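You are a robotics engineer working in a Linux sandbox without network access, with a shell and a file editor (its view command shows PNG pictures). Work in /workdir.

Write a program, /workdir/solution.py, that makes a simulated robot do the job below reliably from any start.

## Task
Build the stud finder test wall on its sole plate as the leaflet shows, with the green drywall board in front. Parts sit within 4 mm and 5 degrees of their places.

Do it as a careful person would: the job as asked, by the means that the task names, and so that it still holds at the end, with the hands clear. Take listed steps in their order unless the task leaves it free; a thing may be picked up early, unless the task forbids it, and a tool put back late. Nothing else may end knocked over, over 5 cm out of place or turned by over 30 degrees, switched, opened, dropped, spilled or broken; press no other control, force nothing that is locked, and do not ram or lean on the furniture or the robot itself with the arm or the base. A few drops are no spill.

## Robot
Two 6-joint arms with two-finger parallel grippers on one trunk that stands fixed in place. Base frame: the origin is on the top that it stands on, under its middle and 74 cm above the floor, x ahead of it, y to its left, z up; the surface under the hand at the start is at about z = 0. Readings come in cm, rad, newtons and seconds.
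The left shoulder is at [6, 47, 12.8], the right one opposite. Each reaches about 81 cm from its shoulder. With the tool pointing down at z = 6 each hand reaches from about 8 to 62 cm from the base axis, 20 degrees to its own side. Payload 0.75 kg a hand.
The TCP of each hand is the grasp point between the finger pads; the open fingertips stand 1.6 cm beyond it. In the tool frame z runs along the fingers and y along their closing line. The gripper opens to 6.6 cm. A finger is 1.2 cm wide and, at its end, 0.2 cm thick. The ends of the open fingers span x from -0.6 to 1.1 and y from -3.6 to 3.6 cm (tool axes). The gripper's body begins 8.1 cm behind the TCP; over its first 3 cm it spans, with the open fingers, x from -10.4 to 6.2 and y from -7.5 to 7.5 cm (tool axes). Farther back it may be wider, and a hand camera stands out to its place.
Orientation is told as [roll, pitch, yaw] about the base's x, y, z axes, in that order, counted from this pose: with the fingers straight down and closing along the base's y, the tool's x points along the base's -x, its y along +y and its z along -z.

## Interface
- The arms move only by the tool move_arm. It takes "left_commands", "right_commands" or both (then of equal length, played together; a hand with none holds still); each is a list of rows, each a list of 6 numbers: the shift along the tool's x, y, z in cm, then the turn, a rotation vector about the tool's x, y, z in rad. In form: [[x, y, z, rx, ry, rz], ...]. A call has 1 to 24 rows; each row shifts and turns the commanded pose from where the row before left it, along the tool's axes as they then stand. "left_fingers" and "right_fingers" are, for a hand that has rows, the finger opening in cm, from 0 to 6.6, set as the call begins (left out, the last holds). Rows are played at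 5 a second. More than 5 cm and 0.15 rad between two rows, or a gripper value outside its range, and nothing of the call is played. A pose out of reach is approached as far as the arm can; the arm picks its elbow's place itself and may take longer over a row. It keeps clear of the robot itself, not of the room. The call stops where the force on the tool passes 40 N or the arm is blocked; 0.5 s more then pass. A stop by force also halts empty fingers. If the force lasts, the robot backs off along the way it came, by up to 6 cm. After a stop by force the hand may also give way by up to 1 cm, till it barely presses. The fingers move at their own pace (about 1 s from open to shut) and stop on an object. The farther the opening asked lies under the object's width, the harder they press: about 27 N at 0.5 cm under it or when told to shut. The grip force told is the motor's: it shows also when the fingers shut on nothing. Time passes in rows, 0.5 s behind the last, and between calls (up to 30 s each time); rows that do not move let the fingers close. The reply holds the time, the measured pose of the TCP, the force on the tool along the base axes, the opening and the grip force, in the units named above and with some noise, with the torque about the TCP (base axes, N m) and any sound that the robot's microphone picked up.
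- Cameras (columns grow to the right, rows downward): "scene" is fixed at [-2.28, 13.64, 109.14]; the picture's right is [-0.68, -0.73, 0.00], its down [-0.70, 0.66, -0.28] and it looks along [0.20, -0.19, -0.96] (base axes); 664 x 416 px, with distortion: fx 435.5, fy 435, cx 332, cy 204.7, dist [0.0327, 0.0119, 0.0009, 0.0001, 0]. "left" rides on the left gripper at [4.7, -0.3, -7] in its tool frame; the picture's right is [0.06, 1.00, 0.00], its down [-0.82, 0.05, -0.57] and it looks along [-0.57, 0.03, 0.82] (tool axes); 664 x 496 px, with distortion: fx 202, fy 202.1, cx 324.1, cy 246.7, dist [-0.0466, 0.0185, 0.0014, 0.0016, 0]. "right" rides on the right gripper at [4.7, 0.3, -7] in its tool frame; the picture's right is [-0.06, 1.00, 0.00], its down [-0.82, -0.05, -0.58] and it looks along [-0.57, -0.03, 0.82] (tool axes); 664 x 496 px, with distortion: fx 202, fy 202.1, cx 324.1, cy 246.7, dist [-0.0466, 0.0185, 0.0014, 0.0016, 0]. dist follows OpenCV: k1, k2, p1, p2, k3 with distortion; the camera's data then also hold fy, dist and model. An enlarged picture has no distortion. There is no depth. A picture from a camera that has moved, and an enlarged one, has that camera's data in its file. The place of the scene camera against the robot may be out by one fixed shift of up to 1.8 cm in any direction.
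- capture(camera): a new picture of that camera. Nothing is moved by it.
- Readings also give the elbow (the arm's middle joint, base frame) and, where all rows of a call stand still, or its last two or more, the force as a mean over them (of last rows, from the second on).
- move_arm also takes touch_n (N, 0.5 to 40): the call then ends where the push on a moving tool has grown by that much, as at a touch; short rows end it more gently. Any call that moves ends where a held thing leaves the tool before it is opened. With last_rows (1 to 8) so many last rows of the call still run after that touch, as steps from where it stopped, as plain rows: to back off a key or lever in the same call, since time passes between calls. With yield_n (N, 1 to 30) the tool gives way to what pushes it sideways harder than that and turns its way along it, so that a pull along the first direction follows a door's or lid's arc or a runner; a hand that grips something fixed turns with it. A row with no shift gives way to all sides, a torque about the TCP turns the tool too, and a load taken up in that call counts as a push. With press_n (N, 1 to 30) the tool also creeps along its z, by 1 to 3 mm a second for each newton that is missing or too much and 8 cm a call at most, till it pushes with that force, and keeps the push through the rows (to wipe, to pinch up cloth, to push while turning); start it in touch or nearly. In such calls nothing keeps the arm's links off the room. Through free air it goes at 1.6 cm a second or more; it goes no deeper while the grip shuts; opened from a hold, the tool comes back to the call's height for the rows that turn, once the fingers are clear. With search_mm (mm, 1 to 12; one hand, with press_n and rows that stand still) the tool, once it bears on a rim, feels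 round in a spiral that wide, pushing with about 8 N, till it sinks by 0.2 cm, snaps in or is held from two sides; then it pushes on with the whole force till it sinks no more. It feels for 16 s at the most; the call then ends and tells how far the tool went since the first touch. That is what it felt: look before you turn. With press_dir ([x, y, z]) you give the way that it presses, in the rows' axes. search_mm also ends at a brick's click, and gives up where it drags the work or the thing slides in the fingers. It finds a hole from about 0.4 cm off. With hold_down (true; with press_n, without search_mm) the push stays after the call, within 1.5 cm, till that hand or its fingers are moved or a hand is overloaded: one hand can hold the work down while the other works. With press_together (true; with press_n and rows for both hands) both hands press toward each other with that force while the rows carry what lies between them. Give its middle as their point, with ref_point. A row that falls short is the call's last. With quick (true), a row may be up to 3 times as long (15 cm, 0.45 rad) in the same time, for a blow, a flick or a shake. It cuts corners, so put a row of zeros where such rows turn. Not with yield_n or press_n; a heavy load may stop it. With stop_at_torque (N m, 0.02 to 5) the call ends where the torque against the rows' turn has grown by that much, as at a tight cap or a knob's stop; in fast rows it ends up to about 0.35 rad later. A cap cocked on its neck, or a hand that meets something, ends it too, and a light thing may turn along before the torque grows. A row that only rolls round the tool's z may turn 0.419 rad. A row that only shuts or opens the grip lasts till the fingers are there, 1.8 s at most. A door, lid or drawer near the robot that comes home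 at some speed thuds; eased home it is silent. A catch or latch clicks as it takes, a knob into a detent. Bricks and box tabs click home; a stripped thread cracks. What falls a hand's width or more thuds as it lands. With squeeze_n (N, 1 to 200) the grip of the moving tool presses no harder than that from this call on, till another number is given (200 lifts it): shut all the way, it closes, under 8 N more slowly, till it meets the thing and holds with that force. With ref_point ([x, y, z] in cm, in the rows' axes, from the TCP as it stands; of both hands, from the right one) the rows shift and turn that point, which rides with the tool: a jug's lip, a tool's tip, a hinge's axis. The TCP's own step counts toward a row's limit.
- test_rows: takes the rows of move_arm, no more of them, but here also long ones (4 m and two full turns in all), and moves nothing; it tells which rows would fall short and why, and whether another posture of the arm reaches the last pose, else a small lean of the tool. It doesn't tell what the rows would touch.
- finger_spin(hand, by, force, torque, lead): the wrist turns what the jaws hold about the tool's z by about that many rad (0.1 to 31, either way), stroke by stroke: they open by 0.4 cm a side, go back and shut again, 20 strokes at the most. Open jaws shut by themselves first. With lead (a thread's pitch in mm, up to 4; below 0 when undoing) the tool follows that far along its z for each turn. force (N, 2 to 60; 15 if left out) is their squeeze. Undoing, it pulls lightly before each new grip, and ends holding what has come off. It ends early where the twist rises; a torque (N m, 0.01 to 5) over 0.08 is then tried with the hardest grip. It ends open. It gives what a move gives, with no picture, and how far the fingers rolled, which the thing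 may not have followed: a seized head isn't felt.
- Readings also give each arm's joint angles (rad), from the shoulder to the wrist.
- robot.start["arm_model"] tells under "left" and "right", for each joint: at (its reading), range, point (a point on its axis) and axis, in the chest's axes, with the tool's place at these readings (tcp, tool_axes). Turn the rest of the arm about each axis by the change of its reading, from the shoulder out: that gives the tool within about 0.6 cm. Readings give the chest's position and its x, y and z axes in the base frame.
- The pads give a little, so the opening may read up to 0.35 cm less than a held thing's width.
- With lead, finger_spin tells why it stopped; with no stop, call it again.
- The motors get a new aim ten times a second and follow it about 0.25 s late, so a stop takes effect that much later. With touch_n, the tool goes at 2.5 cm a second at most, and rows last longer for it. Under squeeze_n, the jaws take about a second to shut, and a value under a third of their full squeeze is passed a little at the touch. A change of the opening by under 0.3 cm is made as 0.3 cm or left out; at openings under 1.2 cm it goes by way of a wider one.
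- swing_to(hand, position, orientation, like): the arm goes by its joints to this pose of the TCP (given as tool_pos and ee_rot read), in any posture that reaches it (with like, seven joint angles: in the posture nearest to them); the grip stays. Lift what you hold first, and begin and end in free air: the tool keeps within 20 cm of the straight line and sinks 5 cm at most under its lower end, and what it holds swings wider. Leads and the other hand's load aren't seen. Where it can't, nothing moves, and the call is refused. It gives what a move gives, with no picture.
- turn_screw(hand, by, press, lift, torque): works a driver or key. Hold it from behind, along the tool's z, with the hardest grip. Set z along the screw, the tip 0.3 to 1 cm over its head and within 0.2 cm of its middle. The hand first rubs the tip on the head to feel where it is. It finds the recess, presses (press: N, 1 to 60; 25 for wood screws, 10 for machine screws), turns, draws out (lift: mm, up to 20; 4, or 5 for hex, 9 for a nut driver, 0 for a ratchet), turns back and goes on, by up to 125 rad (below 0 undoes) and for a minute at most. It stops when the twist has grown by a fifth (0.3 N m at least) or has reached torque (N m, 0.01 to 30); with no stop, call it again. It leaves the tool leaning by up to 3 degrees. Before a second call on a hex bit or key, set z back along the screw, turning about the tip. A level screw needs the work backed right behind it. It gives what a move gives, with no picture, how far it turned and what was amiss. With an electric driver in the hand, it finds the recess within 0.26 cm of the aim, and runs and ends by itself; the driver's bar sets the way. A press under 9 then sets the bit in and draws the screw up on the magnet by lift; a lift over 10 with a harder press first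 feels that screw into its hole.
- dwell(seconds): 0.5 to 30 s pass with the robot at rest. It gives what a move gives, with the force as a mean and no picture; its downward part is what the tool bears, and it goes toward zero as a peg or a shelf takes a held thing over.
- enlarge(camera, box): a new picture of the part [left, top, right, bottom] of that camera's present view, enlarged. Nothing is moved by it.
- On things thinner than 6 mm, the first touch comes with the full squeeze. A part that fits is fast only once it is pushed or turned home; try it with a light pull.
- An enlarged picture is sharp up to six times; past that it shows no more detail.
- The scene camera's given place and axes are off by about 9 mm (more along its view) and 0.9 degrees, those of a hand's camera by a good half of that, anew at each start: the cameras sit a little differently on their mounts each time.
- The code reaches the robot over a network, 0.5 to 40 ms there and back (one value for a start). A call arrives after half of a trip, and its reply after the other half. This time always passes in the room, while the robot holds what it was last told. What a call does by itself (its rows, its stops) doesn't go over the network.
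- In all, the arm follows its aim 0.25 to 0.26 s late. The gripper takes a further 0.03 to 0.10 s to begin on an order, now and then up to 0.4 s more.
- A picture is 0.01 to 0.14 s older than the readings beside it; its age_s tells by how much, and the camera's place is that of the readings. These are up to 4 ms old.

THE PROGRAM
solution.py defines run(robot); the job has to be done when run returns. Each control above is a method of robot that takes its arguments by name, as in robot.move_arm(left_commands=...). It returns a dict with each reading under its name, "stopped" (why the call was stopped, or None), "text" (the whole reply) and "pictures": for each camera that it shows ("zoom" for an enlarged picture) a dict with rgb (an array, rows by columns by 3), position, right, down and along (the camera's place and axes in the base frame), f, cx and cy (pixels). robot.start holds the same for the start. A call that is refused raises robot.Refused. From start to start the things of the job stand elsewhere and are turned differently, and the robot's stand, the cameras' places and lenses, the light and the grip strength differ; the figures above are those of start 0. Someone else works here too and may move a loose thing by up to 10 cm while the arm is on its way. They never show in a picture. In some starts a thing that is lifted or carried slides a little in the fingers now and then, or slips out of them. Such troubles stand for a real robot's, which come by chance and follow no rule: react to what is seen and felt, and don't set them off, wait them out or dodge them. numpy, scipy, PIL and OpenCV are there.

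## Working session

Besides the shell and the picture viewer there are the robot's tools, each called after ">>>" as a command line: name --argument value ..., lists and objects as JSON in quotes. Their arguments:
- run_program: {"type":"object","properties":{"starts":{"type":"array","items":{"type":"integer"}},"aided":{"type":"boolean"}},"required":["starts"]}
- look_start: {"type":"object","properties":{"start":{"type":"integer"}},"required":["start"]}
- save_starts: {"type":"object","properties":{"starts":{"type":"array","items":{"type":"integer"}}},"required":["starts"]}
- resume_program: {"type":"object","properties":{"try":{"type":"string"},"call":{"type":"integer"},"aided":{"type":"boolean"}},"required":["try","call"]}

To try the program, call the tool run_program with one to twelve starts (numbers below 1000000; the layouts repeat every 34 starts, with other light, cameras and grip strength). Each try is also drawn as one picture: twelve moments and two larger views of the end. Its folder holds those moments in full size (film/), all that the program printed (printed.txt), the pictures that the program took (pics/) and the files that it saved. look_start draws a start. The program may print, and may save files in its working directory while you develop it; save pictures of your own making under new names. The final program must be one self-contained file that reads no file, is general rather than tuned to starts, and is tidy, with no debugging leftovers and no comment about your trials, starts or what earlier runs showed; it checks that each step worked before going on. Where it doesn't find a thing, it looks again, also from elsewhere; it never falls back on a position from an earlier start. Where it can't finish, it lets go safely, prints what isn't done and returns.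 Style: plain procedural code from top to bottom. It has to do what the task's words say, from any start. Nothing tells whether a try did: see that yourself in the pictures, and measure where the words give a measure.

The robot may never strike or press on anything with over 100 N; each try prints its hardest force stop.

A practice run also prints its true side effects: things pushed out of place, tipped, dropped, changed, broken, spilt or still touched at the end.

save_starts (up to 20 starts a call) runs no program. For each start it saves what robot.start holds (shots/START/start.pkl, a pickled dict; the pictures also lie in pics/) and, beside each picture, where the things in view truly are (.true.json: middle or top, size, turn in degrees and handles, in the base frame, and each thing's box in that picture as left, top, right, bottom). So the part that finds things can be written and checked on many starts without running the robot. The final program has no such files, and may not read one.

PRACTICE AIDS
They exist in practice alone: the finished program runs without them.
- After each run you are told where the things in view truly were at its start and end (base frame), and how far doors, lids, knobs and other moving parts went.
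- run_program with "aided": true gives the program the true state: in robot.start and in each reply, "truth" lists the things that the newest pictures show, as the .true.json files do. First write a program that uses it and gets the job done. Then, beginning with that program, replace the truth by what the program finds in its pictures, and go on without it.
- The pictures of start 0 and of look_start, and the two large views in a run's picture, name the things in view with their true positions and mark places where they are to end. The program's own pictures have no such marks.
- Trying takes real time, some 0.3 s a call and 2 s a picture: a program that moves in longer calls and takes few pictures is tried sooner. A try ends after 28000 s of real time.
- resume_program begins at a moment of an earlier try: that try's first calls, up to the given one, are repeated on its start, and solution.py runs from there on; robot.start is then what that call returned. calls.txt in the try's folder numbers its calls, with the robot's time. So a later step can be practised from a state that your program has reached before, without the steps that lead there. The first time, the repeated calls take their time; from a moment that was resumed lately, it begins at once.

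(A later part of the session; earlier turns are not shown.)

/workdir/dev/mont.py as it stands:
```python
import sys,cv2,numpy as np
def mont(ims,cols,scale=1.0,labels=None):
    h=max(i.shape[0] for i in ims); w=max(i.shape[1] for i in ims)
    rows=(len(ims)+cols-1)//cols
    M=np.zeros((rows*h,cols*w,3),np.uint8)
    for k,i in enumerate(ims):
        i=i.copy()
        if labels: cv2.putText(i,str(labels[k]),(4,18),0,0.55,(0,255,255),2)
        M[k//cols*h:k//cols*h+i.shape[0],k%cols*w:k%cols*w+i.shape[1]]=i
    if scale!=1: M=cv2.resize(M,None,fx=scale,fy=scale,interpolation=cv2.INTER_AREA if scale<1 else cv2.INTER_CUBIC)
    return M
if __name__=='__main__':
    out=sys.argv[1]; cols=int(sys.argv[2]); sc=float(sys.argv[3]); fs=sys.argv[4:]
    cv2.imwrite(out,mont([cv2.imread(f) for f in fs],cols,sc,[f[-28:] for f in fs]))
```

>>> run_program --starts '[5100,5108,5115,5120,5127,5132]'

```text
start 5100: the program ran to its end; ended at 1105 s after 680 calls; force stops 0; side effects: none; picture: runs/033_start5100/film.png
truly, at the start (base frame, cm): pine stud middle [20.7, 16.9, 6.7], turned -128.0 degrees; steel stud middle [37.3, 32.7, 6.7], turned -95.0 degrees; pine stud middle [42.8, 10.5, 6.7], turned -111.0 degrees; top plate middle [11.1, 22.5, 0.9], turned 105.0 degrees; copper pipe middle [12.1, -23.0, 8.5], turned -51.0 degrees; white pipe middle [16.1, -28.1, 8.5], turned -51.0 degrees; blue conduit middle [20.2, -33.2, 8.5], turned -51.0 degrees; drywall board middle [43.9, -34.0, 7.3], turned -104.0 degrees; plywood board middle [49.7, -35.4, 7.3], turned -104.0 degrees; board stand middle [46.8, -34.7, 1.3], turned -104.0 degrees; test wall leaflet middle [58.1, 6.8, 13.3], turned -89.0 degrees; parts bin middle [63.0, -59.0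, 6.3], turned -86.0 degrees; pipe block middle [16.1, -28.1, 1.5], turned -51.0 degrees; sanding block middle [67.0, -33.0, 1.5], turned -98.0 degrees
truly, at the end (base frame, cm): pine stud middle [31.0, -13.8, 7.9], turned -90.0 degrees; steel stud middle [31.0, -3.0, 7.9], turned -90.0 degrees; pine stud middle [31.0, 7.8, 7.9], turned -90.0 degrees; top plate middle [31.1, -3.0, 13.4], turned -90.0 degrees; copper pipe middle [31.1, 2.5, 9.1], turned -122.0 degrees; white pipe middle [31.1, -6.8, 9.1], turned -43.0 degrees; blue conduit middle [31.0, -10.5, 9.1], turned -43.0 degrees; drywall board middle [27.8, -3.1, 7.7], turned -90.0 degrees; plywood board middle [34.1, -2.9, 7.7], turned -90.0 degrees; pipe block middle [16.0, -28.2, 1.5], turned -51.0 degrees; board stand middle [46.7, -34.7, 1.3], turned -104.0 degrees
Looking again: the copper pipe slipped out of the fingers
The wall is built.

start 5108: the program ran to its end; ended at 1036 s after 621 calls; force stops 0; side effects: none; picture: runs/033_start5108/film.png
truly, at the start (base frame, cm): pine stud middle [24.0, 18.1, 6.7], turned 10.0 degrees; steel stud middle [32.0, 36.7, 6.7], turned -97.0 degrees; pine stud middle [36.3, 18.3, 6.7], turned -99.0 degrees; top plate middle [11.3, 20.1, 0.9], turned -82.0 degrees; copper pipe middle [12.4, -23.4, 8.5], turned -59.0 degrees; white pipe middle [15.7, -29.0, 8.5], turned -59.0 degrees; blue conduit middle [19.1, -34.6, 8.5], turned -59.0 degrees; drywall board middle [36.8, -24.0, 7.3], turned -124.0 degrees; plywood board middle [41.8, -27.4, 7.3], turned -124.0 degrees; board stand middle [39.3, -25.7, 1.3], turned -124.0 degrees; pipe block middle [15.7, -29.0, 1.5], turned -59.0 degrees; test wall leaflet middle [56.3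, 14.5, 13.3], turned -72.0 degrees
truly, at the end (base frame, cm): pine stud middle [31.0, -13.8, 7.9], turned -90.0 degrees; steel stud middle [31.0, -3.0, 7.9], turned -90.0 degrees; pine stud middle [31.0, 7.8, 7.9], turned -90.0 degrees; top plate middle [31.0, -2.9, 13.4], turned -90.0 degrees; copper pipe middle [31.1, 2.5, 9.1], turned -94.0 degrees; white pipe middle [31.0, -6.9, 9.1], turned -71.0 degrees; blue conduit middle [31.1, -10.3, 9.1], turned -42.0 degrees; drywall board middle [27.8, -2.9, 7.7], turned -90.0 degrees; plywood board middle [34.2, -3.1, 7.7], turned -90.0 degrees; pipe block middle [15.6, -29.1, 1.5], turned -58.0 degrees; board stand middle [39.3, -25.7, 1.3], turned -124.0 degrees
Looking again: the drywall board slipped out of the fingers
The wall is built.

start 5115: the program ran to its end; ended at 968 s after 578 calls; force stops 0; side effects: none; picture: runs/033_start5115/film.png
truly, at the start (base frame, cm): pine stud middle [22.6, 24.7, 6.7], turned -10.0 degrees; steel stud middle [35.6, 30.0, 6.7], turned 162.0 degrees; pine stud middle [17.9, 16.9, 6.7], turned -39.0 degrees; top plate middle [3.4, 23.3, 0.9], turned 128.0 degrees; copper pipe middle [12.0, -18.7, 8.5], turned -80.0 degrees; white pipe middle [13.1, -25.1, 8.5], turned -80.0 degrees; blue conduit middle [14.3, -31.5, 8.5], turned -80.0 degrees; drywall board middle [36.3, -38.8, 7.3], turned -117.0 degrees; plywood board middle [41.6, -41.5, 7.3], turned -117.0 degrees; test wall leaflet middle [54.9, 2.4, 13.3], turned -103.0 degrees; board stand middle [39.0, -40.2, 1.3], turned -117.0 degrees; pipe block middle [13.1, -25.1, 1.5], turned -80.0 degrees; sanding block middle [62.0, -38.0, 1.5], turned -98.0 degrees
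truly, at the end (base frame, cm): pine stud middle [26.0, 2.8, 7.9], turned -90.0 degrees; steel stud middle [26.0, -8.0, 7.9], turned 90.0 degrees; pine stud middle [26.0, -18.8, 7.9], turned 90.0 degrees; top plate middle [26.0, -8.0, 13.4], turned -90.0 degrees; copper pipe middle [25.9, -2.6, 9.1], turned -94.0 degrees; white pipe middle [25.9, -11.8, 9.1], turned -94.0 degrees; blue conduit middle [25.9, -15.3, 9.1], turned -64.0 degrees; drywall board middle [22.7, -8.1, 7.7], turned -90.0 degrees; plywood board middle [29.2, -7.9, 7.7], turned -90.0 degrees; board stand middle [38.8, -40.1, 1.3], turned -117.0 degrees; pipe block middle [13.1, -25.3, 1.5], turned -80.0 degrees
The wall is built.

start 5120: the program ran to its end; ended at 972 s after 601 calls; force stops 0; side effects: none; picture: runs/033_start5120/film.png
truly, at the start (base frame, cm): pine stud middle [38.6, 27.0, 6.7], turned -86.0 degrees; steel stud middle [35.0, 33.0, 6.7], turned -176.0 degrees; pine stud middle [24.9, 20.7, 6.7], turned -112.0 degrees; top plate middle [8.9, 20.4, 0.9], turned 86.0 degrees; copper pipe middle [17.9, -14.9, 8.5], turned -89.0 degrees; white pipe middle [18.0, -21.4, 8.5], turned -89.0 degrees; blue conduit middle [18.1, -27.9, 8.5], turned -89.0 degrees; drywall board middle [36.0, -31.6, 7.3], turned -91.0 degrees; plywood board middle [42.0, -31.7, 7.3], turned -91.0 degrees; test wall leaflet middle [54.0, 15.8, 13.3], turned -91.0 degrees; pipe block middle [18.0, -21.4, 1.5], turned -89.0 degrees; board stand middle [39.0, -31.7, 1.3], turned -91.0 degrees
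truly, at the end (base frame, cm): pine stud middle [31.0, 7.8, 7.9], turned -90.0 degrees; steel stud middle [31.0, -3.0, 7.9], turned 90.0 degrees; pine stud middle [31.0, -13.8, 7.9], turned -90.0 degrees; top plate middle [31.0, -3.1, 13.4], turned -90.0 degrees; copper pipe middle [31.1, 2.3, 9.1], turned -103.0 degrees; white pipe middle [31.1, -6.8, 9.1], turned -94.0 degrees; blue conduit middle [31.0, -10.4, 9.1], turned -76.0 degrees; drywall board middle [27.8, -3.1, 7.7], turned -90.0 degrees; plywood board middle [34.3, -2.9, 7.7], turned -90.0 degrees; board stand middle [38.9, -31.7, 1.3], turned -91.0 degrees; pipe block middle [18.0, -21.4, 1.5], turned -90.0 degrees
The wall is built.

start 5127: the program ran to its end; ended at 963 s after 564 calls; force stops 0; side effects: none; picture: runs/033_start5127/film.png
truly, at the start (base frame, cm): pine stud middle [35.0, 22.6, 6.7], turned -78.0 degrees; steel stud middle [45.8, 28.9, 6.7], turned -119.0 degrees; pine stud middle [20.3, 8.8, 6.7], turned 28.0 degrees; top plate middle [23.7, 27.8, 0.9], turned -75.0 degrees; copper pipe middle [13.3, -19.9, 8.5], turned -81.0 degrees; white pipe middle [14.3, -26.4, 8.5], turned -81.0 degrees; blue conduit middle [15.3, -32.8, 8.5], turned -81.0 degrees; drywall board middle [40.9, -38.7, 7.3], turned -83.0 degrees; plywood board middle [46.9, -38.0, 7.3], turned -83.0 degrees; board stand middle [43.9, -38.4, 1.3], turned -83.0 degrees; test wall leaflet middle [55.0, 0.6, 13.3], turned -72.0 degrees; pipe block middle [14.3, -26.4, 1.5], turned -81.0 degrees; sanding block middle [67.0, -38.0, 1.5], turned -98.0 degrees
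truly, at the end (base frame, cm): pine stud middle [31.0, 2.8, 7.9], turned -90.0 degrees; steel stud middle [31.0, -8.0, 7.9], turned -90.0 degrees; pine stud middle [31.0, -18.8, 7.9], turned -90.0 degrees; top plate middle [31.1, -8.0, 13.4], turned -90.0 degrees; copper pipe middle [31.1, -2.6, 9.1], turned -102.0 degrees; white pipe middle [31.0, -11.7, 9.1], turned -96.0 degrees; blue conduit middle [31.0, -15.3, 9.1], turned -67.0 degrees; drywall board middle [27.8, -8.0, 7.7], turned -90.0 degrees; plywood board middle [34.2, -7.9, 7.7], turned -90.0 degrees; pipe block middle [14.3, -26.4, 1.5], turned -81.0 degrees; board stand middle [43.6, -38.4, 1.3], turned -83.0 degrees
The wall is built.

start 5132: the program ran to its end; ended at 1765 s after 858 calls; force stops 0; side effects: none; picture: runs/033_start5132/film.png
truly, at the start (base frame, cm): pine stud middle [40.5, 22.7, 6.7], turned -76.0 degrees; steel stud middle [28.7, 35.2, 6.7], turned 0.0 degrees; pine stud middle [30.4, 23.4, 6.7], turned 83.0 degrees; top plate middle [11.1, 20.6, 0.9], turned 70.0 degrees; copper pipe middle [24.0, -24.2, 8.5], turned -98.0 degrees; white pipe middle [23.1, -30.6, 8.5], turned -98.0 degrees; blue conduit middle [22.1, -37.0, 8.5], turned -98.0 degrees; drywall board middle [40.8, -35.9, 7.3], turned -58.0 degrees; plywood board middle [45.9, -32.8, 7.3], turned -58.0 degrees; pipe block middle [23.1, -30.6, 1.5], turned -98.0 degrees; board stand middle [43.4, -34.3, 1.3], turned -58.0 degrees; test wall leaflet middle [57.5, 9.5, 13.3], turned -100.0 degrees; sanding block middle [67.0, -33.0, 1.5], turned -98.0 degrees
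truly, at the end (base frame, cm): pine stud middle [31.0, -13.8, 7.9], turned -90.0 degrees; steel stud middle [31.0, -3.0, 7.9], turned -90.0 degrees; pine stud middle [31.0, 7.8, 7.9], turned 90.0 degrees; top plate middle [31.0, -3.0, 13.4], turned -90.0 degrees; copper pipe middle [30.9, 2.3, 9.1], turned -95.0 degrees; white pipe middle [30.9, -6.7, 9.1], turned -80.0 degrees; blue conduit middle [31.1, -10.4, 9.1], turned -55.0 degrees; drywall board middle [40.7, -36.0, 7.3], turned -57.0 degrees; plywood board middle [45.5, -14.2, 4.6], turned -66.0 degrees; pipe block middle [23.1, -30.6, 1.5], turned -98.0 degrees; board stand middle [43.2, -34.4, 1.3], turned -57.0 degrees
Looking again: the top plate slipped out of the fingers
Looking again: the top plate slipped out of the fingers
Looking again: the plywood board slipped out of the fingers
Looking again: the plywood board slipped out of the fingers
Looking again: no way to bring the plywood board to its place
Looking again: no way to bring the plywood board to its place
Looking again: no way to bring the plywood board to its place
Looking again: no way to bring the plywood board to its place
Looking again: no way to bring the plywood board to its place
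Looking again: no way to bring the plywood board to its place
Stopped: no way to bring the plywood board to its place
Not in place: drywall board, plywood board
```

```bash
cd /workdir && md5sum solution.py && cd runs/033_start5132 && cat printed.txt && ls film && wc -l calls.txt
```

```text
3191d002272013499475e15ef7401854  solution.py
Looking again: the top plate slipped out of the fingers
Looking again: the top plate slipped out of the fingers
Looking again: the plywood board slipped out of the fingers
Looking again: the plywood board slipped out of the fingers
Looking again: no way to bring the plywood board to its place
Looking again: no way to bring the plywood board to its place
Looking again: no way to bring the plywood board to its place
Looking again: no way to bring the plywood board to its place
Looking again: no way to bring the plywood board to its place
Looking again: no way to bring the plywood board to its place
Stopped: no way to bring the plywood board to its place
Not in place: drywall board, plywood board
00_0s.png
01_38s.png
02_118s.png
03_174s.png
04_275s.png
05_384s.png
06_601s.png
07_829s.png
08_1022s.png
09_1196s.png
10_1510s.png
11_1765s.png
858 calls.txt
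```

View /workdir/runs/033_start5132/film.png

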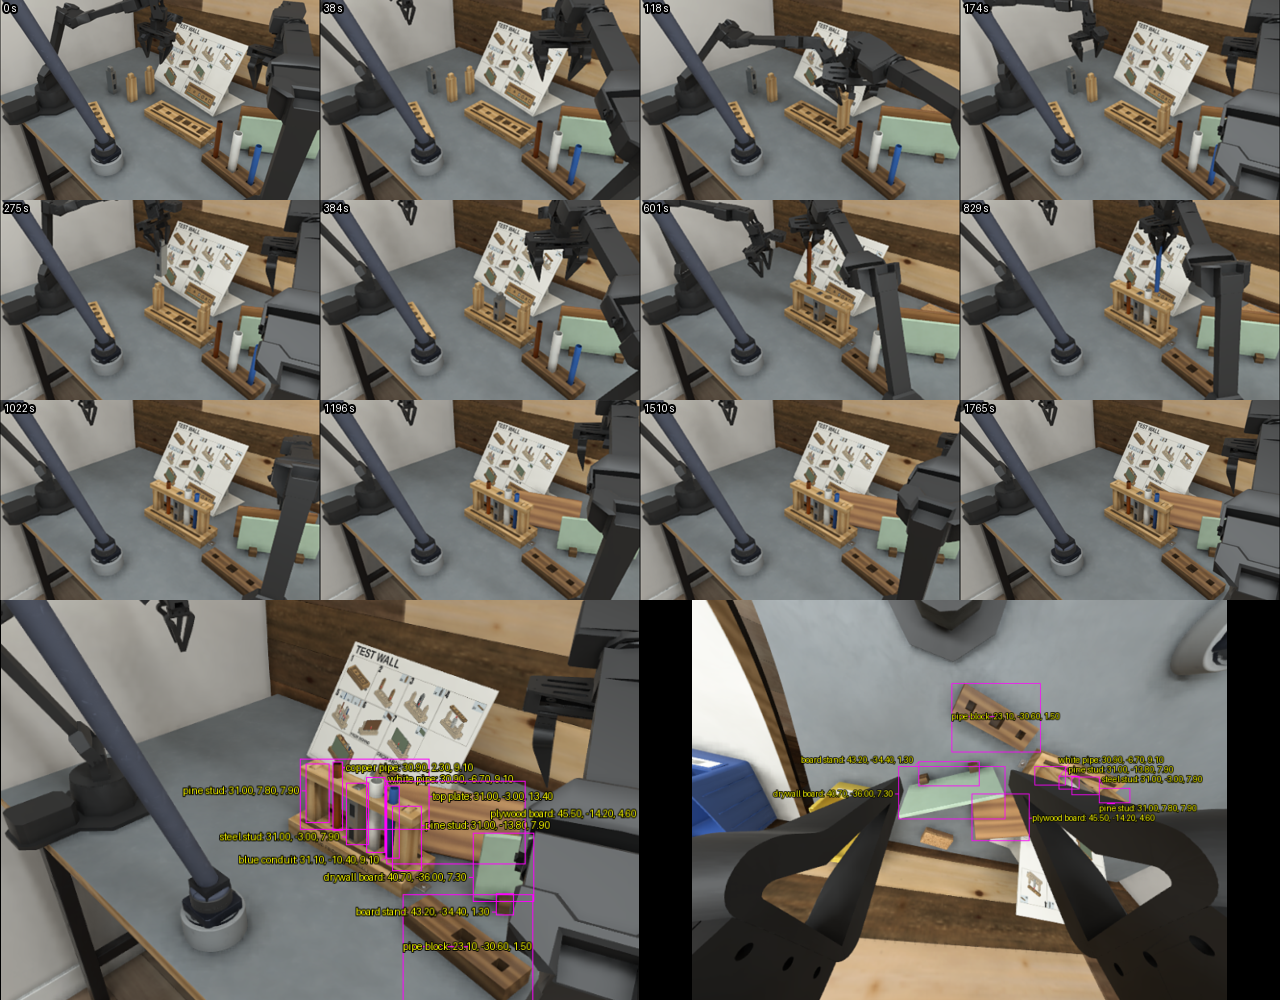

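```bash
cd /workdir/runs/033_start5132 && sed -n 600,760p calls.txt | awk '{printf "%s:%s:%s ", $1,$2,substr($4,1,4)} NR%10==0{print ""}'; echo; ls pics | grep png | awk -F_ '$1>640' | tr '\n' ' ' | cut -c1-1500; cd /workdir; cat src/60_seeing.py
```

```text
600:1035.4:move 601:1039.1:move 602:1041.0:move 603:1042.1:swin 604:1043.8:move 605:1049.2:move 606:1052.5:move 607:1055.6:move 608:1055.6:capt 609:1058.0:move 
610:1058.0:capt 611:1060.6:move 612:1060.6:capt 613:1063.9:move 614:1064.0:capt 615:1066.3:move 616:1066.3:capt 617:1069.7:move 618:1069.7:capt 619:1072.1:move 
620:1072.1:capt 621:1074.7:move 622:1074.7:capt 623:1078.0:move 624:1078.0:capt 625:1080.6:move 626:1080.6:capt 627:1112.0:move 628:1112.0:capt 629:1115.3:move 
630:1115.3:capt 631:1117.5:move 632:1117.5:capt 633:1120.5:move 634:1120.5:capt 635:1123.8:move 636:1123.9:capt 637:1126.2:move 638:1129.6:move 639:1129.6:capt 
640:1132.9:move 641:1132.9:capt 642:1135.3:move 643:1135.3:capt 644:1138.2:move 645:1138.2:capt 646:1141.8:move 647:1141.8:capt 648:1144.4:move 649:1177.5:move 
650:1177.5:capt 651:1179.9:move 652:1179.9:capt 653:1182.4:move 654:1182.5:capt 655:1185.8:move 656:1185.8:capt 657:1188.2:move 658:1188.2:capt 659:1191.6:move 
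660:1191.6:capt 661:1193.9:move 662:1193.9:capt 663:1196.5:move 664:1196.5:capt 665:1199.9:move 666:1199.9:capt 667:1202.5:move 668:1202.5:capt 669:1235.6:move 
670:1235.6:capt 671:1239.0:move 672:1239.0:capt 673:1241.1:move 674:1241.1:capt 675:1244.1:move 676:1244.1:capt 677:1247.5:move 678:1247.5:capt 679:1249.8:move 
680:1253.2:move 681:1253.2:capt 682:1256.5:move 683:1256.5:capt 684:1258.9:move 685:1258.9:capt 686:1261.9:move 687:1261.9:capt 688:1265.4:move 689:1265.4:capt 
690:1268.0:move 691:1301.1:move 692:1301.1:capt 693:1303.5:move 694:1303.5:capt 695:1306.1:move 696:1306.1:capt 697:1309.4:move 698:1309.4:capt 699:1311.8:move 
700:1311.8:capt 701:1315.2:move 702:1315.2:capt 703:1317.6:move 704:1317.6:capt 705:1320.1:move 706:1320.1:capt 707:1323.5:move 708:1323.5:capt 709:1326.1:move 
710:1326.1:capt 711:1359.2:move 712:1359.2:capt 713:1362.6:move 714:1362.6:capt 715:1364.8:move 716:1364.8:capt 717:1367.8:move 718:1367.8:capt 719:1371.1:move 
720:1371.1:capt 721:1373.5:move 722:1376.8:move 723:1376.9:capt 724:1380.2:move 725:1380.2:capt 726:1382.6:move 727:1382.6:capt 728:1385.6:move 729:1385.6:capt 
730:1389.2:move 731:1389.2:capt 732:1391.8:move 733:1424.9:move 734:1424.9:capt 735:1427.2:move 736:1427.2:capt 737:1429.8:move 738:1429.8:capt 739:1433.2:move 
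740:1433.2:capt 741:1435.5:move 742:1435.5:capt 743:1438.9:move 744:1438.9:capt 745:1441.3:move 746:1441.3:capt 747:1443.9:move 748:1443.9:capt 749:1447.2:move 
750:1447.3:capt 751:1449.8:move 752:1449.8:capt 753:1483.9:move 754:1484.0:capt 755:1487.3:move 756:1487.3:capt 757:1489.5:move 758:1489.5:capt 759:1492.5:move 
760:1492.5:capt 
643_right.png 647_right.png 660_left.png 662_left.png 664_left.png 666_left.png 668_left.png 670_right.png 672_right.png 674_right.png 677_right.png 679_right.png 681_left.png 683_left.png 685_left.png 687_left.png 689_left.png 692_right.png 694_right.png 697_right.png 699_right.png 701_right.png 704_left.png 706_left.png 708_left.png 710_left.png 712_left.png 714_right.png 716_right.png 719_right.png 721_right.png 723_right.png 725_left.png 727_left.png 729_left.png 731_left.png 733_left.png 736_right.png 738_right.png 740_right.png 743_right.png 745_right.png 748_left.png 750_left.png 752_left.png 754_left.png 756_left.png 758_right.png 760_right.png 762_right.png 764_right.png 766_right.png 769_left.png 771_left.png 773_left.png 775_left.png 777_left.png 780_right.png 782_right.png 784_right.png 786_right.png 788_right.png 791_left.png 793_left.png 795_left.png 798_left.png 800_left.png 802_right.png 804_right.png 806_right.png 808_right.png 810_right.png 812_left.png 814_left.png 816_left.png 818_left.png 820_left.png 823_right.png 825_right.png 827_right.png 830_right.png 832_right.png 835_left.png 837_left.png 839_left.png 841_left.png 843_left.png 845_right.png 847_right.png 849_right.png 851_right.png 853_right.png 856_left.png 858_left.png 860_left.png 862_left.png 864_left.png 867_right.png 869_right.png 871_right.png 873_right.png 875_right.png 878_left.png 880_left.png 882_left.png 884_left.png 886_left.png 888_right.png 890_right.png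 893_right.png 895_right.png 8
# ---------------------------------------------------------------- finding things

def camera_pose(picture):
    left, _, right = np.linalg.svd(np.stack([picture[k] for k in ("right", "down", "along")], 1))
    return pose(left @ right, picture["position"])


def calibrate_mount(world, hand):
    """Find where the hand's camera sits against the fingers, which it always has in view."""
    arm = world["arms"][hand]
    rest(world, hand, 8)
    picture = ask(world, "capture", camera=hand)["pictures"][hand]
    told = inverse(links(hand, arm["q"])[2]) @ camera_pose(picture)
    view = new_view(picture, hand, np.eye(4), 1e-10 * np.eye(6), told)
    shape = fingers_shape(arm["opening"])
    poses = grid([np.eye(4)], ticks(1.4, 0.2), ticks(1.4, 0.2), ticks(1.8, 0.2))
    fingers = dict(shape=shape, hand=hand, grip=poses[scores([view], shape, poses, 3).argmax()])
    fit([view], {"fingers": fingers}, {"fingers": [0.5] * 3 + [0.4 * DEG] * 3}, (8, 5, 3, 2))
    arm.update(mount=inverse(fingers["grip"]) @ told, picture=picture)


def blank_view(arm):
    """A view that only tells what the hand's camera would have in sight."""
    view = new_view(arm["picture"], arm["hand"], tool_of(arm), None, arm["mount"])
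    mask_fingers(view, arm["opening"])
    return view


def view_from(arm, picture):
    """The view of a picture just taken."""
    view = dict(new_view(picture, arm["hand"], None, None, arm["mount"]), q=arm["q"])
    mask_fingers(view, arm["opening"])
    expect(arm, view)
    return view


def look(world, hand):
    return view_from(world["arms"][hand], ask(world, "capture", camera=hand)["pictures"][hand])


def look_closely(world, hand, points):
    """An enlarged view of the part of the picture that holds the points."""
    arm = world["arms"][hand]
    whole = blank_view(arm)
    size = np.array(whole["depth"].shape[::-1])
    pixels = pixel_of(whole, points).clip(0, size)
    half = size * np.clip((np.ptp(pixels, axis=0) / size).max() + 0.05, 1 / 4, 1) / 2
    middle = np.clip((pixels.min(0) + pixels.max(0)) / 2, half, size - half)
    box = np.int32(np.r_[middle - half, middle + half]).tolist()
    return view_from(arm, ask(world, "enlarge", camera=hand, box=box)["pictures"]["zoom"])


def agreement(thing):
    """The share of a thing's edge samples that the last fit matched."""
    return thing["matched"] / (thing["seen"] + 6)


def upright(thing):
    return thing["T"][2, 2] > np.cos(15 * DEG)


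def merit(*things):
    return sum(1.5 * thing["matched"] - 0.5 * thing["seen"] for thing in things)


def resting_spread(thing):
    """How far off a rough guess at a loose thing may be, in its own frame."""
    kind, rise = thing["shape"]["kind"], abs(thing["T"][2, :3])
    propped = rise.max() < np.cos(2 * DEG) and (kind == "plate" or not upright(thing))
    height, tilt = (0.6, 4 * DEG) if propped else (0.03, 1e-4)
    spread = np.r_[np.where(rise > 0.7, height, 1.5), np.where(rise > 0.7, 10 * DEG, tilt)]
    if upright(thing) and kind in ("pipe", "board"):
        spread[3:5] = 4 * DEG, 4 * DEG if kind == "pipe" else 0.2 * DEG
    return spread


def sole_in(view, xs, ys, yaws):
    """Search one view for the sole plate."""
    shape = sole_shape()
    poses = grid([flat(0, 0, 0, yaw) for yaw in yaws], xs, ys)
    trials = []
    for i in np.argsort(-scores([view], shape, poses, 3, 60))[:4]:
        sole, copy = dict(shape=shape, T=poses[i]), dict(view)
        fit([copy], {"sole": sole}, {"sole": [9, 9, 1e-3, 1e-4, 1e-4, 0.5]}, (8, 5, 3, 2))
        trials.append(dict(sole, relative=inverse(sole["T"]) @ copy["T"]))
    best = max(trials, key=lambda sole: sole["matched"])
    return best if best["matched"] > 130 and agreement(best) > 0.7 else None


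def find_sole(world, views):
    """Settle where the sole plate is, and let it correct the arms and their views."""
    sightings = [None] * len(views)
    for i in list(range(len(views))) * 2:
        found = [sole["T"] for sole in sightings if sole]
        if found and not sightings[i]:
            x, y = found[0][:2, 3]
            sightings[i] = sole_in(views[i], x + ticks(9, 0.8), y + ticks(9, 0.8),
                                   yaw_of(found[0]) + ticks(15 * DEG, 5 * DEG))
        elif not found:
            sightings[i] = sole_in(views[i], np.arange(12, 50, 0.9), ticks(35, 0.9),
                                   ticks(48 * DEG, 6 * DEG) - 90 * DEG)
    means = [np.mean([sole["T"] for sole, view in zip(sightings, views)
                      if sole and view["hand"] == hand] or np.nan, axis=0) for hand in HANDS]
    if any(np.isnan(mean).any() for mean in means):
        return False
    mean = np.mean(means, axis=0)
    sole = dict(shape=sole_shape(), T=flat(*mean[:3, 3], yaw_of(mean)))
    world["things"]["sole plate"] = sole
    now = {hand: arm["q"] for hand, arm in world["arms"].items()}
    for view, sighting in sorted(zip(views, sightings), key=lambda pair: not pair[1]):
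        arm = world["arms"][view["hand"]]
        take_reading(arm, view["q"])
        expect(arm, view)
        if sighting:
            view["T"] = sole["T"] @ sighting["relative"]
            fit([view], {"sole plate": sole}, {}, (3, 2))
            learn(arm, view)
            view["prior"], view["cov"] = view["T"], view["fitted"]
    for hand, arm in world["arms"].items():
        take_reading(arm, now[hand])
        arm["wall"] = max(ELBOW_ROOM, BENCH + SIDE[hand] * sole["T"][1, 3])
    return True


def stances(shape):
    """The ways in which a thing may stand, turned all round, with its middle on the z axis."""
    middle, half = shape["boxes"][0]
    ways = {"stud": [(np.eye(4), half[2], 90, 15)],
            "plate": [(np.eye(4), half[2], 180, 6)],
            "pipe": [(spin(1, tilt * DEG), half[2] + 0.6, 180, step)
                     for tilt, step in ((0, 360), (4, 60), (8, 36))],
            "board": [(spin(0, tilt * DEG), middle[2] + 0.8, 90, 6) for tilt in (-7, 0, 7)],
            "leaflet": [(np.eye(4), half[2], 48, 4)]}[shape["kind"]]
    return [flat(0, 0, height, (yaw - 90) * DEG) @ T @ shift(*np.negative(middle))
            for T, height, reach, step in ways for yaw in np.arange(-reach, reach, step)]


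def sprawls(shape):
    """The ways in which a fallen part may lie: on the table, on a block, or propped on one."""
    (middle, half), along_x = shape["boxes"][0], spin(1, 90 * DEG)
    sides = {"stud": [along_x, along_x @ spin(2, 90 * DEG)], "pipe": [along_x],
             "plate": [np.eye(4)], "board": [spin(0, 90 * DEG)]}[shape["kind"]]
    poses, step = [], 10 if shape["kind"] == "stud" else 6
    for side, (prop, slope) in itertools.product(sides, ((0, 0), (3, 0), (1.6, 1), (2.5, 1))):
        height = abs(side[2, :3]) @ half + prop
        lying = spin(1, slope * np.arcsin(prop / max(half))) @ side @ shift(*np.negative(middle))
        poses += [flat(0, 0, height, yaw * DEG) @ lying
                  for yaw in range(0, 360 if slope else 180, step)]
    return poses


def reversals(thing):
    """The poses with which the plate or a lying stud is easily confused: end for end."""
    kind, T = thing["shape"]["kind"], thing["T"]
    if kind == "stud" and not upright(thing):
        axis = int(abs(T[2, 1]) > 0.7)
        return [T @ shift(0, 0, length) @ spin(axis, np.pi) for length in (SHOULDER_Z, 13.3)]
    return [T @ spin(2, np.pi)] if kind == "plate" else []


def middle_of(thing):
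    return apply(thing["T"], thing["shape"]["boxes"][0][0])


def sketches(shape, height, fallen):
    """Rough likenesses of a thing at the origin: its colour, and the sides of a slim one."""
    kind, half, none = shape["kind"], shape["boxes"][0][1], (0, 0, 0)
    slim = kind in ("stud", "pipe", "plate")
    cores = [np.outer((0.6, 0.9, 1.2, 1.5, 1.8), (0, 0, height))]
    if kind == "leaflet":
        cores = [rectangle(0, 0, 13, 4, 20)]
    elif kind == "plate" or slim and fallen:
        rod = np.outer(np.linspace(-0.6, 0.6, 7), (max(half), 0, 0))
        cores = [apply(flat(0, 0, height + prop, yaw * DEG), rod)
                 for yaw in range(0, 180, 15) for prop in (0, 2.2)[:1 + fallen]]
    sides = [[line(core[0], core[-1], none, none, 1.5, 0, radius) for radius in (-half[1], half[1])]
             for core in cores]
    return [dict(colour=shape["colour"], skin=np.c_[core, np.zeros_like(core)],
                 edges=np.vstack(lines) if slim else np.zeros((0, 14)))
            for core, lines in zip(cores, sides)]


def evidence(views, thing):
    """How strongly the views bear out a thing that has been fitted to them, even if half hidden."""
    each = [scores([view], thing["shape"], thing["T"][None], 1.5)[0] for view in views]
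    bonus = 3 * max(0, thing["matched"] / (thing["seen"] + 60) - 0.7)
    plain = max(each) + bonus / 4 > 0.13 and agreement(thing) > 0.42
    return (np.maximum(each, -0.1).sum() + max(each) + bonus) * plain


def trial_at(views, shape, T, others):
    """A loose thing fitted to the views, starting out at T; it cannot be where another thing is."""
    thing, (middle, half) = dict(shape=shape, T=T), shape["boxes"][0]
    thing["spread"] = resting_spread(thing)
    fit([dict(view) for view in views], {"it": thing}, {"it": thing["spread"]}, (4, 3, 2), others)
    along = np.where(np.equal(half, max(half)), half, 0) * (not upright(thing))
    core = apply(thing["T"], middle + np.outer((-0.8, 0, 0.8), along))
    parts = solids([other for other in others if "kind" in other["shape"]])
    free = distances(parts, core).min() > 0.2
    return dict(thing, evidence=evidence(views, thing) * free)


def likely_spots(views, name, height, around, fallen, others):
    """Free places on the table, those first where the views show something like the thing."""
    xs, ys = np.arange(-12, 66, 0.7), ticks(72, 0.7)
    if name == "leaflet":
        xs, ys = np.arange(30, 70, 1.6), ticks(50, 1.6)
    elif around is not None:
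        xs, ys = around[0] + ticks(13, 0.7), around[1] + ticks(13, 0.7)
    spots = grid([np.eye(4)], xs, ys)
    middles = spots[:, :3, 3] + (0, 0, height + 0.5 + 3 * fallen)
    spots = spots[distances(solids(others), middles) > 0.3]
    likeness = [scores(views, sketch, spots, 4, floor=-0.15)
                for sketch in sketches(kit()[name], height, fallen)]
    return spots[np.argsort(-np.max(likeness, axis=0))]


def search(views, name, around, fallen, others):
    """The likeliest matches for a thing in views: around a place, or anywhere within reach."""
    shape = kit()[name]
    turned = sprawls(shape) if fallen else stances(shape)
    height = apply(turned[0], shape["boxes"][0][0])[2]
    spots = likely_spots(views, name, height, around, fallen, others)
    spots = spots[:300 if fallen else min(1500, 30000 // len(turned))]
    poses = (spots[:, None] @ np.array(turned)).reshape(-1, 4, 4)
    score = scores(views, shape, poses, 2.5, 50, -0.1)
    middles, trials = apply(poses, [shape["boxes"][0][0]])[:, 0], []
    for _ in range(3):
        best = score.argmax()
        score[np.linalg.norm(middles - middles[best], axis=1) < 3] = -np.inf
        pivot = shift(*middles[best])
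        turns = [pivot @ spin(2, yaw * DEG) @ inverse(pivot) @ poses[best]
                 for yaw in (-6, -2, 0, 2, 6)]
        near = grid(turns, ticks(0.7, 0.3), ticks(0.7, 0.3))
        start = near[scores(views, shape, near, 1.5).argmax()]
        trials.append(trial_at(views, shape, start, others))
    best = max(trials, key=lambda trial: trial["evidence"] + agreement(trial))
    guesses = reversals(best)
    if agreement(best) < 0.8:
        cov = np.diag(np.minimum(best["spread"], np.repeat((0.5, 4 * DEG), 3)) ** 2)
        guesses = [T @ best_guess(views, shape, cov, lambda moves: T @ moves)
                   for T in [best["T"]] + guesses]
    return trials + [trial_at(views, shape, T, others) for T in guesses]


def remember(world, name, thing):
    """Note where a loose thing is, and the block or stand that holds it upright."""
    things, kind = world["things"], thing["shape"]["kind"]
    things[name] = thing
    if kind in ("pipe", "board") and upright(thing) and distance_from_wall(world, thing) > 0:
        length, width = (3.2, 3.2) if kind == "pipe" else (8.3, 2.8)
        things[name + " holder"] = solid(flat(*thing["T"][:2, 3], 0, yaw_of(thing["T"])),
                                         (-length, length, -width, width, 0, 3))


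def distance_from_wall(world, thing):
    """How far a thing's middle is beside the sole plate."""
    sole = world["things"]["sole plate"]
    middle = apply(inverse(sole["T"]), middle_of(thing))
    return (abs(middle) - sole["shape"]["boxes"][0][1])[:2].max()


def tour(world, stations):
    """Views of the table from both hands."""
    views = []
    for hand in HANDS:
        for place in stations:
            try:
                travel(world, hand, station(hand, *place), WIDE_OPEN, gap=1.3)
            except Trouble:
                continue
            views.append(look(world, hand))
        park(world, hand)
    return views


def confirm(world, name, views, last):
    """Look for a thing where it was last or, if that was over its place, in the opening below."""
    things, guesses = world["things"], [(last["T"], resting_spread(last))]
    if name != "leaflet" and distance_from_wall(world, last) < 0 and "places" in world:
        seat = min(seats(world, name), key=lambda seat: abs(wrap(yaw_of(seat) - yaw_of(last["T"]))))
        guesses = [(seat, SNUG_SPREAD), (last["T"], SEAT_SPREAD),
                   (raised(seat, GATES[last["shape"]["kind"]][-1]), SEAT_SPREAD)]
    elif name in world["failures"]:
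        return None
    trials = []
    for T, spread in guesses:
        thing = dict(shape=last["shape"], T=T, spread=spread)
        copies = [dict(view) for view in views]
        fit(copies, {name: thing}, {name: spread}, (4, 3, 2), things.values())
        if evidence(views, thing) > 0.9 or agreement(thing) > 0.8:
            trials.append(thing)
    return max(trials, key=lambda thing: agreement(thing) + 0.06 * (thing["spread"] is SNUG_SPREAD),
               default=None)


def hunt(world, name, views, last):
    """Search for a thing: first around where it was last, and lying down if it may have fallen."""
    others = [thing for key, thing in world["things"].items() if name not in key]
    screens = [thing for thing in others if thing["shape"].get("kind") != "leaflet"]
    views = [behind(view, screens) for view in views]
    trials = [trial_at(views, last["shape"], last["T"], others)] if last else []
    falls = (False, True) if last and name != "leaflet" else (False,)
    for around, fallen in itertools.product((middle_of(last), None) if last else (None,), falls):
        trials += [trial for trial in search(views, name, around, fallen, others)
                   if trial["evidence"] > 0.9 or not fallen]
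        best = max(trials, key=lambda trial: trial["evidence"])
        if best["evidence"] > (1.6 if name in world["failures"] else 0.9):
            break
    return best if best["evidence"] > 0.6 else None


def take_stock(world):
    """Look over the table, from more places if need be, till every loose thing is found."""
    things, last, views = world["things"], world["last seen"], []
    for hand in HANDS:
        park(world, hand)
    for name in kit():
        if name in things and not things[name].get("seated"):
            last[name] = things.pop(name)
    for stations in ROUNDS:
        views += tour(world, stations)
        if "sole plate" not in things and not find_sole(world, views):
            continue
        for finder, name in itertools.product((confirm, hunt), kit()):
            if name in things or finder is confirm and name not in last:
                continue
            thing = finder(world, name, views, last.get(name))
            if thing and name != "leaflet":
                fit(views, {name: thing}, {name: thing["spread"]}, (4, 3, 2), things.values())
                for view in views:
                    view["prior"], view["cov"] = view["T"], view["fitted"]
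            if thing:
                remember(world, name, thing)
        if all(name in things for name in kit()):
            return
```

```bash
cd /workdir/runs/033_start5132 && sed -n 545,606p calls.txt | awk '{printf "%s:%s:%s ", $1,$2,substr($4,1,4)} NR%10==0{print ""}'; echo; ls pics | grep png | awk -F_ '$1>590 && $1<660' | tr '\n' ' '; python ../../dev/mont.py /tmp/m.png 3 0.75 pics/643_right.png pics/647_right.png pics/670_right.png pics/672_right.png pics/674_right.png pics/664_left.png; cat /workdir/src/20_shapes.py
```

```text
545:929.1:move 546:931.0:move 547:931.1:capt 548:932.2:move 549:933.1:move 550:935.5:move 551:938.0:move 552:939.7:move 553:942.2:move 554:943.1:swin 
555:944.5:move 556:949.8:move 557:950.7:move 558:953.8:move 559:953.9:capt 560:956.2:move 561:956.2:capt 562:958.8:move 563:958.8:capt 564:962.2:move 
565:962.2:capt 566:964.5:move 567:964.5:capt 568:967.9:move 569:967.9:capt 570:970.3:move 571:970.3:capt 572:972.9:move 573:972.9:capt 574:976.3:move 
575:976.3:capt 576:978.9:move 577:978.9:capt 578:1008.9:test 579:1008.9:test 580:1008.9:test 581:1008.9:test 582:1008.9:test 583:1008.9:test 584:1013.5:move 
585:1013.5:capt 586:1015.9:move 587:1015.9:capt 588:1017.6:move 589:1019.4:move 590:1020.3:move 591:1021.2:move 592:1021.2:capt 593:1022.4:move 594:1024.3:move 
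595:1024.3:capt 596:1025.7:move 597:1026.6:move 598:1028.9:move 599:1031.4:move 600:1035.4:move 601:1039.1:move 602:1041.0:move 603:1042.1:swin 604:1043.8:move 
605:1049.2:move 606:1052.5:move 
591_right.png 594_right.png 597_right.png 609_left.png 611_left.png 613_left.png 615_left.png 617_left.png 619_right.png 622_right.png 624_right.png 626_right.png 628_right.png 636_right.png 638_right.png 643_right.png 647_right.png # ---------------------------------------------------------------- shapes
# A shape has "edges", "skin" (points on its surface, with normals) and solid "boxes" (middle and
# half size).  An edge sample is a row: point, tangent, the normals of the two faces that meet
# there, a radius (for a pipe's outline) and a flag: 1 if it is darker on its left, and -1 if it
# only shows as an outline.

def line(a, b, normal, other, step, dark=0, radius=0.0):
    """Samples of a straight edge from a to b, between faces with these two normals."""
    a, b = np.array(a, float), np.array(b, float)
    length = np.linalg.norm(b - a)
    count = max(2, round(length / step))
    margin = min(0.12 / length, 0.2)
    along = margin + (1 - 2 * margin) * (np.arange(count) + 0.5) / count
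    shared = np.r_[(b - a) / length, normal, other, radius, dark]
    return np.c_[a + np.outer(along, b - a), np.tile(shared, (count, 1))]


def outline(corners, step):
    """A dark patch or a pocket's rim; its corners run anticlockwise as seen from outside."""
    corners = np.array(corners, float)
    normal = unit(np.cross(corners[1] - corners[0], corners[2] - corners[1]))
    return np.vstack([line(corners[i - 1], corners[i], normal, normal, step, 1) for i in range(4)])


def rectangle(x, y, z, length, width):
    return np.array([(x + a * length / 2, y + b * width / 2, z)
                     for a, b in ((-1, -1), (1, -1), (1, 1), (-1, 1))])


def ring(x, z, radius, facing, hole=False):
    """Samples of a level circle on a face that looks up (1) or down (-1)."""
    angle = np.arange(20) * np.pi / 10
    out = np.c_[np.cos(angle), np.sin(angle), 0 * angle]
    normal = np.tile((0, 0, facing), (len(angle), 1))
    return np.c_[radius * out + (x, 0, z), np.cross((0, 0, 1), out), normal,
                 normal if hole else out, 0 * angle, 0 * angle + hole]


def block(low, high, step, rims=(-1, 1)):
    """Edges of the solid between two level rectangles, with the rims at its bottom and top."""
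    sides = [unit(np.cross(low[i] - low[i - 1], high[i] - low[i])) for i in range(4)]
    edges = [line(low[i], high[i], sides[i], sides[(i + 1) % 4], step) for i in range(4)]
    for facing in rims:
        rim = high if facing > 0 else low
        edges += [line(rim[i - 1], rim[i], (0, 0, facing), sides[i], min(step, 0.7))
                  for i in range(4)]
    return np.vstack(edges)


def cuboid(length, width, bottom, top, step, rims=(-1, 1)):
    return block(rectangle(0, 0, bottom, length, width), rectangle(0, 0, top, length, width),
                 step, rims)


def box_skin(middle, half, counts):
    """Points with normals on the faces of a box, so many along each of its axes."""
    rows = []
    for axis, side in itertools.product(range(3), (-1, 1)):
        marks = [[side] if i == axis else (2 * np.arange(n) + 1) / n - 1
                 for i, n in enumerate(counts)]
        rows += [np.r_[middle + np.multiply(half, p), side * np.eye(3)[axis]]
                 for p in itertools.product(*marks)]
    return np.array(rows)


def sole_shape():
    pockets = [(x, 0, 2.7, 3.9) for x in (-STUD_X, 0, STUD_X)]
    pockets += [(COPPER_X, 0, 1.88, 1.88), (WHITE_X, 0, 2.77, 2.77), (BLUE_X, 0, 1.88, 1.88)]
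    pockets += [(0, y, 24.2, 1.04) for y in (-SLOT_Y, SLOT_Y)]
    edges = [outline(rectangle(x, y, SOLE_TOP, a, b), 0.7) for x, y, a, b in pockets]
    edges.append(outline(rectangle(0, 0, SOLE_TOP, 28, 10), 0.7) * np.r_[np.ones(13), 0])
    skin = [(x, y, SOLE_TOP, 0, 0, 1) for x in np.linspace(-13, 13, 10) for y in (-4.4, 4.4)]
    skin += [(x, 0, SOLE_TOP, 0, 0, 1) for x in (-13.2, -8.6, -7.4, -3.6, -2.3, 13.2)]
    return dict(kind="sole", colour="pine", edges=np.vstack(edges), skin=np.array(skin),
                boxes=[((0, 0, SOLE_TOP / 2), (14, 5, SOLE_TOP / 2))])


def stud_shape(colour):
    edges = [cuboid(2.6, 3.8, 0.24, SHOULDER_Z, 0.6), cuboid(1.6, 2.2, SHOULDER_Z, 12.9, 0.4, [1]),
             block(rectangle(0, 0, 12.9, 1.6, 2.2), rectangle(0, 0, 13.3, 1.12, 1.72), 0.4, [1])]
    body = ((0, 0, SHOULDER_Z / 2), (1.3, 1.9, SHOULDER_Z / 2))
    return dict(kind="stud", colour=colour, edges=np.vstack(edges),
                skin=box_skin(*body, (2, 2, 6)), boxes=[body, ((0, 0, 12.3), (0.8, 1.1, 0.6))])


def plate_shape():
    edges = [cuboid(26, 4.6, 0, 1.8, 0.7)]
    edges += [outline(rectangle(x, 0, 1.8, 1.75, 2.38), 0.5) for x in (-STUD_X, 0, STUD_X)]
    edges += [ring(x, 1.8, radius, 1, hole=True)
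              for x, radius in ((COPPER_X, 0.89), (WHITE_X, 1.345), (BLUE_X, 0.89))]
    skin = [(x, y, 1.8, 0, 0, 1) for x in np.linspace(-12.4, 12.4, 10) for y in (-1.8, 1.8)]
    skin += [(x, 0, 1.8, 0, 0, 1) for x in (-8.8, -7.5, -3.6, -2)]
    return dict(kind="plate", colour="pine", edges=np.vstack(edges), skin=np.array(skin),
                boxes=[((0, 0, 0.9), (13, 2.3, 0.9))])


def pipe_shape(colour, radius, bore):
    none = (0, 0, 0)
    edges = [line((0, 0, 0), (0, 0, 15.8), none, none, 0.6, 0, r) for r in (-radius, radius)]
    edges += [ring(0, 0, radius, -1), ring(0, 15.8, radius, 1), ring(0, 15.8, bore, 1, hole=True)]
    skin = [(0, 0, z, 0, 0, 0) for z in np.linspace(3.5, 14.5, 16)]
    return dict(kind="pipe", colour=colour, edges=np.vstack(edges), skin=np.array(skin),
                boxes=[((0, 0, 7.9), (radius, radius, 7.9))])


def board_shape(colour):
    """A board; the short edges across its ends count four times, as they fix it lengthwise."""
    body = ((0, 0, 6.5), (12, 0.45, 6.3))
    bevel = block(rectangle(0, 0, 12.8, 24, 0.9), rectangle(0, 0, 13, 23.77, 0.67), 0.5)
    bevel[bevel[:, 2] > 12.99, 13] = -1
    edges = np.vstack([cuboid(24, 0.9, 0.2, 12.8, 0.5, [-1]), bevel])
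    edges = np.repeat(edges, np.where(abs(edges[:, 4]) > 0.9, 4, 1), axis=0)
    return dict(kind="board", colour=colour, edges=edges, skin=box_skin(*body, (8, 1, 4)),
                boxes=[body])


def leaflet_shape():
    corners = np.array([(-21, -9.65, 0), (21, -9.65, 0), (21, 3.75, 26.5), (-21, 3.75, 26.5)])
    edges = outline(corners, 1.5) * np.r_[np.ones(13), 0]
    middle = corners.mean(0)
    skin = np.c_[middle + 0.96 * (edges[::2, :3] - middle), edges[::2, 6:9]]
    boxes = [((0, 0.253 * z, z + 1.1), (21, 9.65 - 0.253 * z, 1.1)) for z in np.arange(12) * 2.2]
    return dict(kind="leaflet", colour="white", edges=edges, skin=skin, boxes=boxes)


@functools.cache
def kit():
    """The shapes of the loose things."""
    return {"leaflet": leaflet_shape(), "top plate": plate_shape(),
            "drywall board": board_shape("green"), "plywood board": board_shape("plywood"),
            "pine stud 1": stud_shape("pine"), "pine stud 2": stud_shape("pine"),
            "copper pipe": pipe_shape("copper", 0.8, 0.68),
            "blue conduit": pipe_shape("blue", 0.8, 0.62),
            "white pipe": pipe_shape("white", 1.225, 1.0), "steel stud": stud_shape("steel")}


def solid(T, *spans):
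    """A thing that is only an obstacle; each span is its x, y and z from and to."""
    spans = np.reshape(spans, (-1, 3, 2))
    return dict(T=T, shape=dict(boxes=[(box.mean(1), np.ptp(box, axis=1) / 2) for box in spans]))


def hand_solid(T, opening):
    """The gripper's body, the wrist, the camera and the two tapering fingers."""
    spans = [(-10.4, 6.2, -7.5, 7.5, -13, -8.1), (-3.3, 3.3, -3.3, 3.3, -23, -13),
             (3.9, 5.5, -1.1, 1.1, -8.1, -6.8)]
    slices = ((-0.3, 1.1, 0.45, 0.5, 1.55), (-0.6, 1.4, 0.95, -1, 0.5), (-1, 1.8, 1.45, -2.5, -1),
              (-1.4, 2.2, 1.95, -4, -2.5), (-1.6, 2.2, 2.9, -6, -4), (-2, 2.6, 3.5, -8.1, -6))
    for left, right, thick, back, front in slices:
        spans += [(left, right, side * opening / 2, side * (opening / 2 + thick), back, front)
                  for side in (-1, 1)]
    return solid(T, *spans)


FINGER = dict(tip=(0.93, 0.0, 1.54), heel=(-0.17, 0.03, 1.52), outer=(0.92, 0.19, 1.54),
              knee=(2.18, 1.93, -3.96), inner=(-1.38, 0.19, -4.09))


def finger_points(opening, side):
    """Corners of a finger's outline in the tool frame."""
    return {name: np.array((x, side * (opening / 2 + y), z)) for name, (x, y, z) in FINGER.items()}


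def fingers_shape(opening):
    """The outline of the fingers as the hand's own camera sees it."""
    edges, none = [], (0, 0, 0)
    for side in (-1, 1):
        p = finger_points(opening, side)
        pieces = [(p["knee"], p["outer"], 0.25), (p["tip"], p["heel"], 0.12),
                  (p["heel"], p["inner"], 0.25),
                  (p["knee"] + (0, side * 1.0, 0), p["knee"] + (0, side * 0.2, 0), 0.15)]
        edges += [line(*(a, b)[::side], none, none, step, 1) for a, b, step in pieces]
    return dict(kind="fingers", edges=np.vstack(edges), boxes=[])
```

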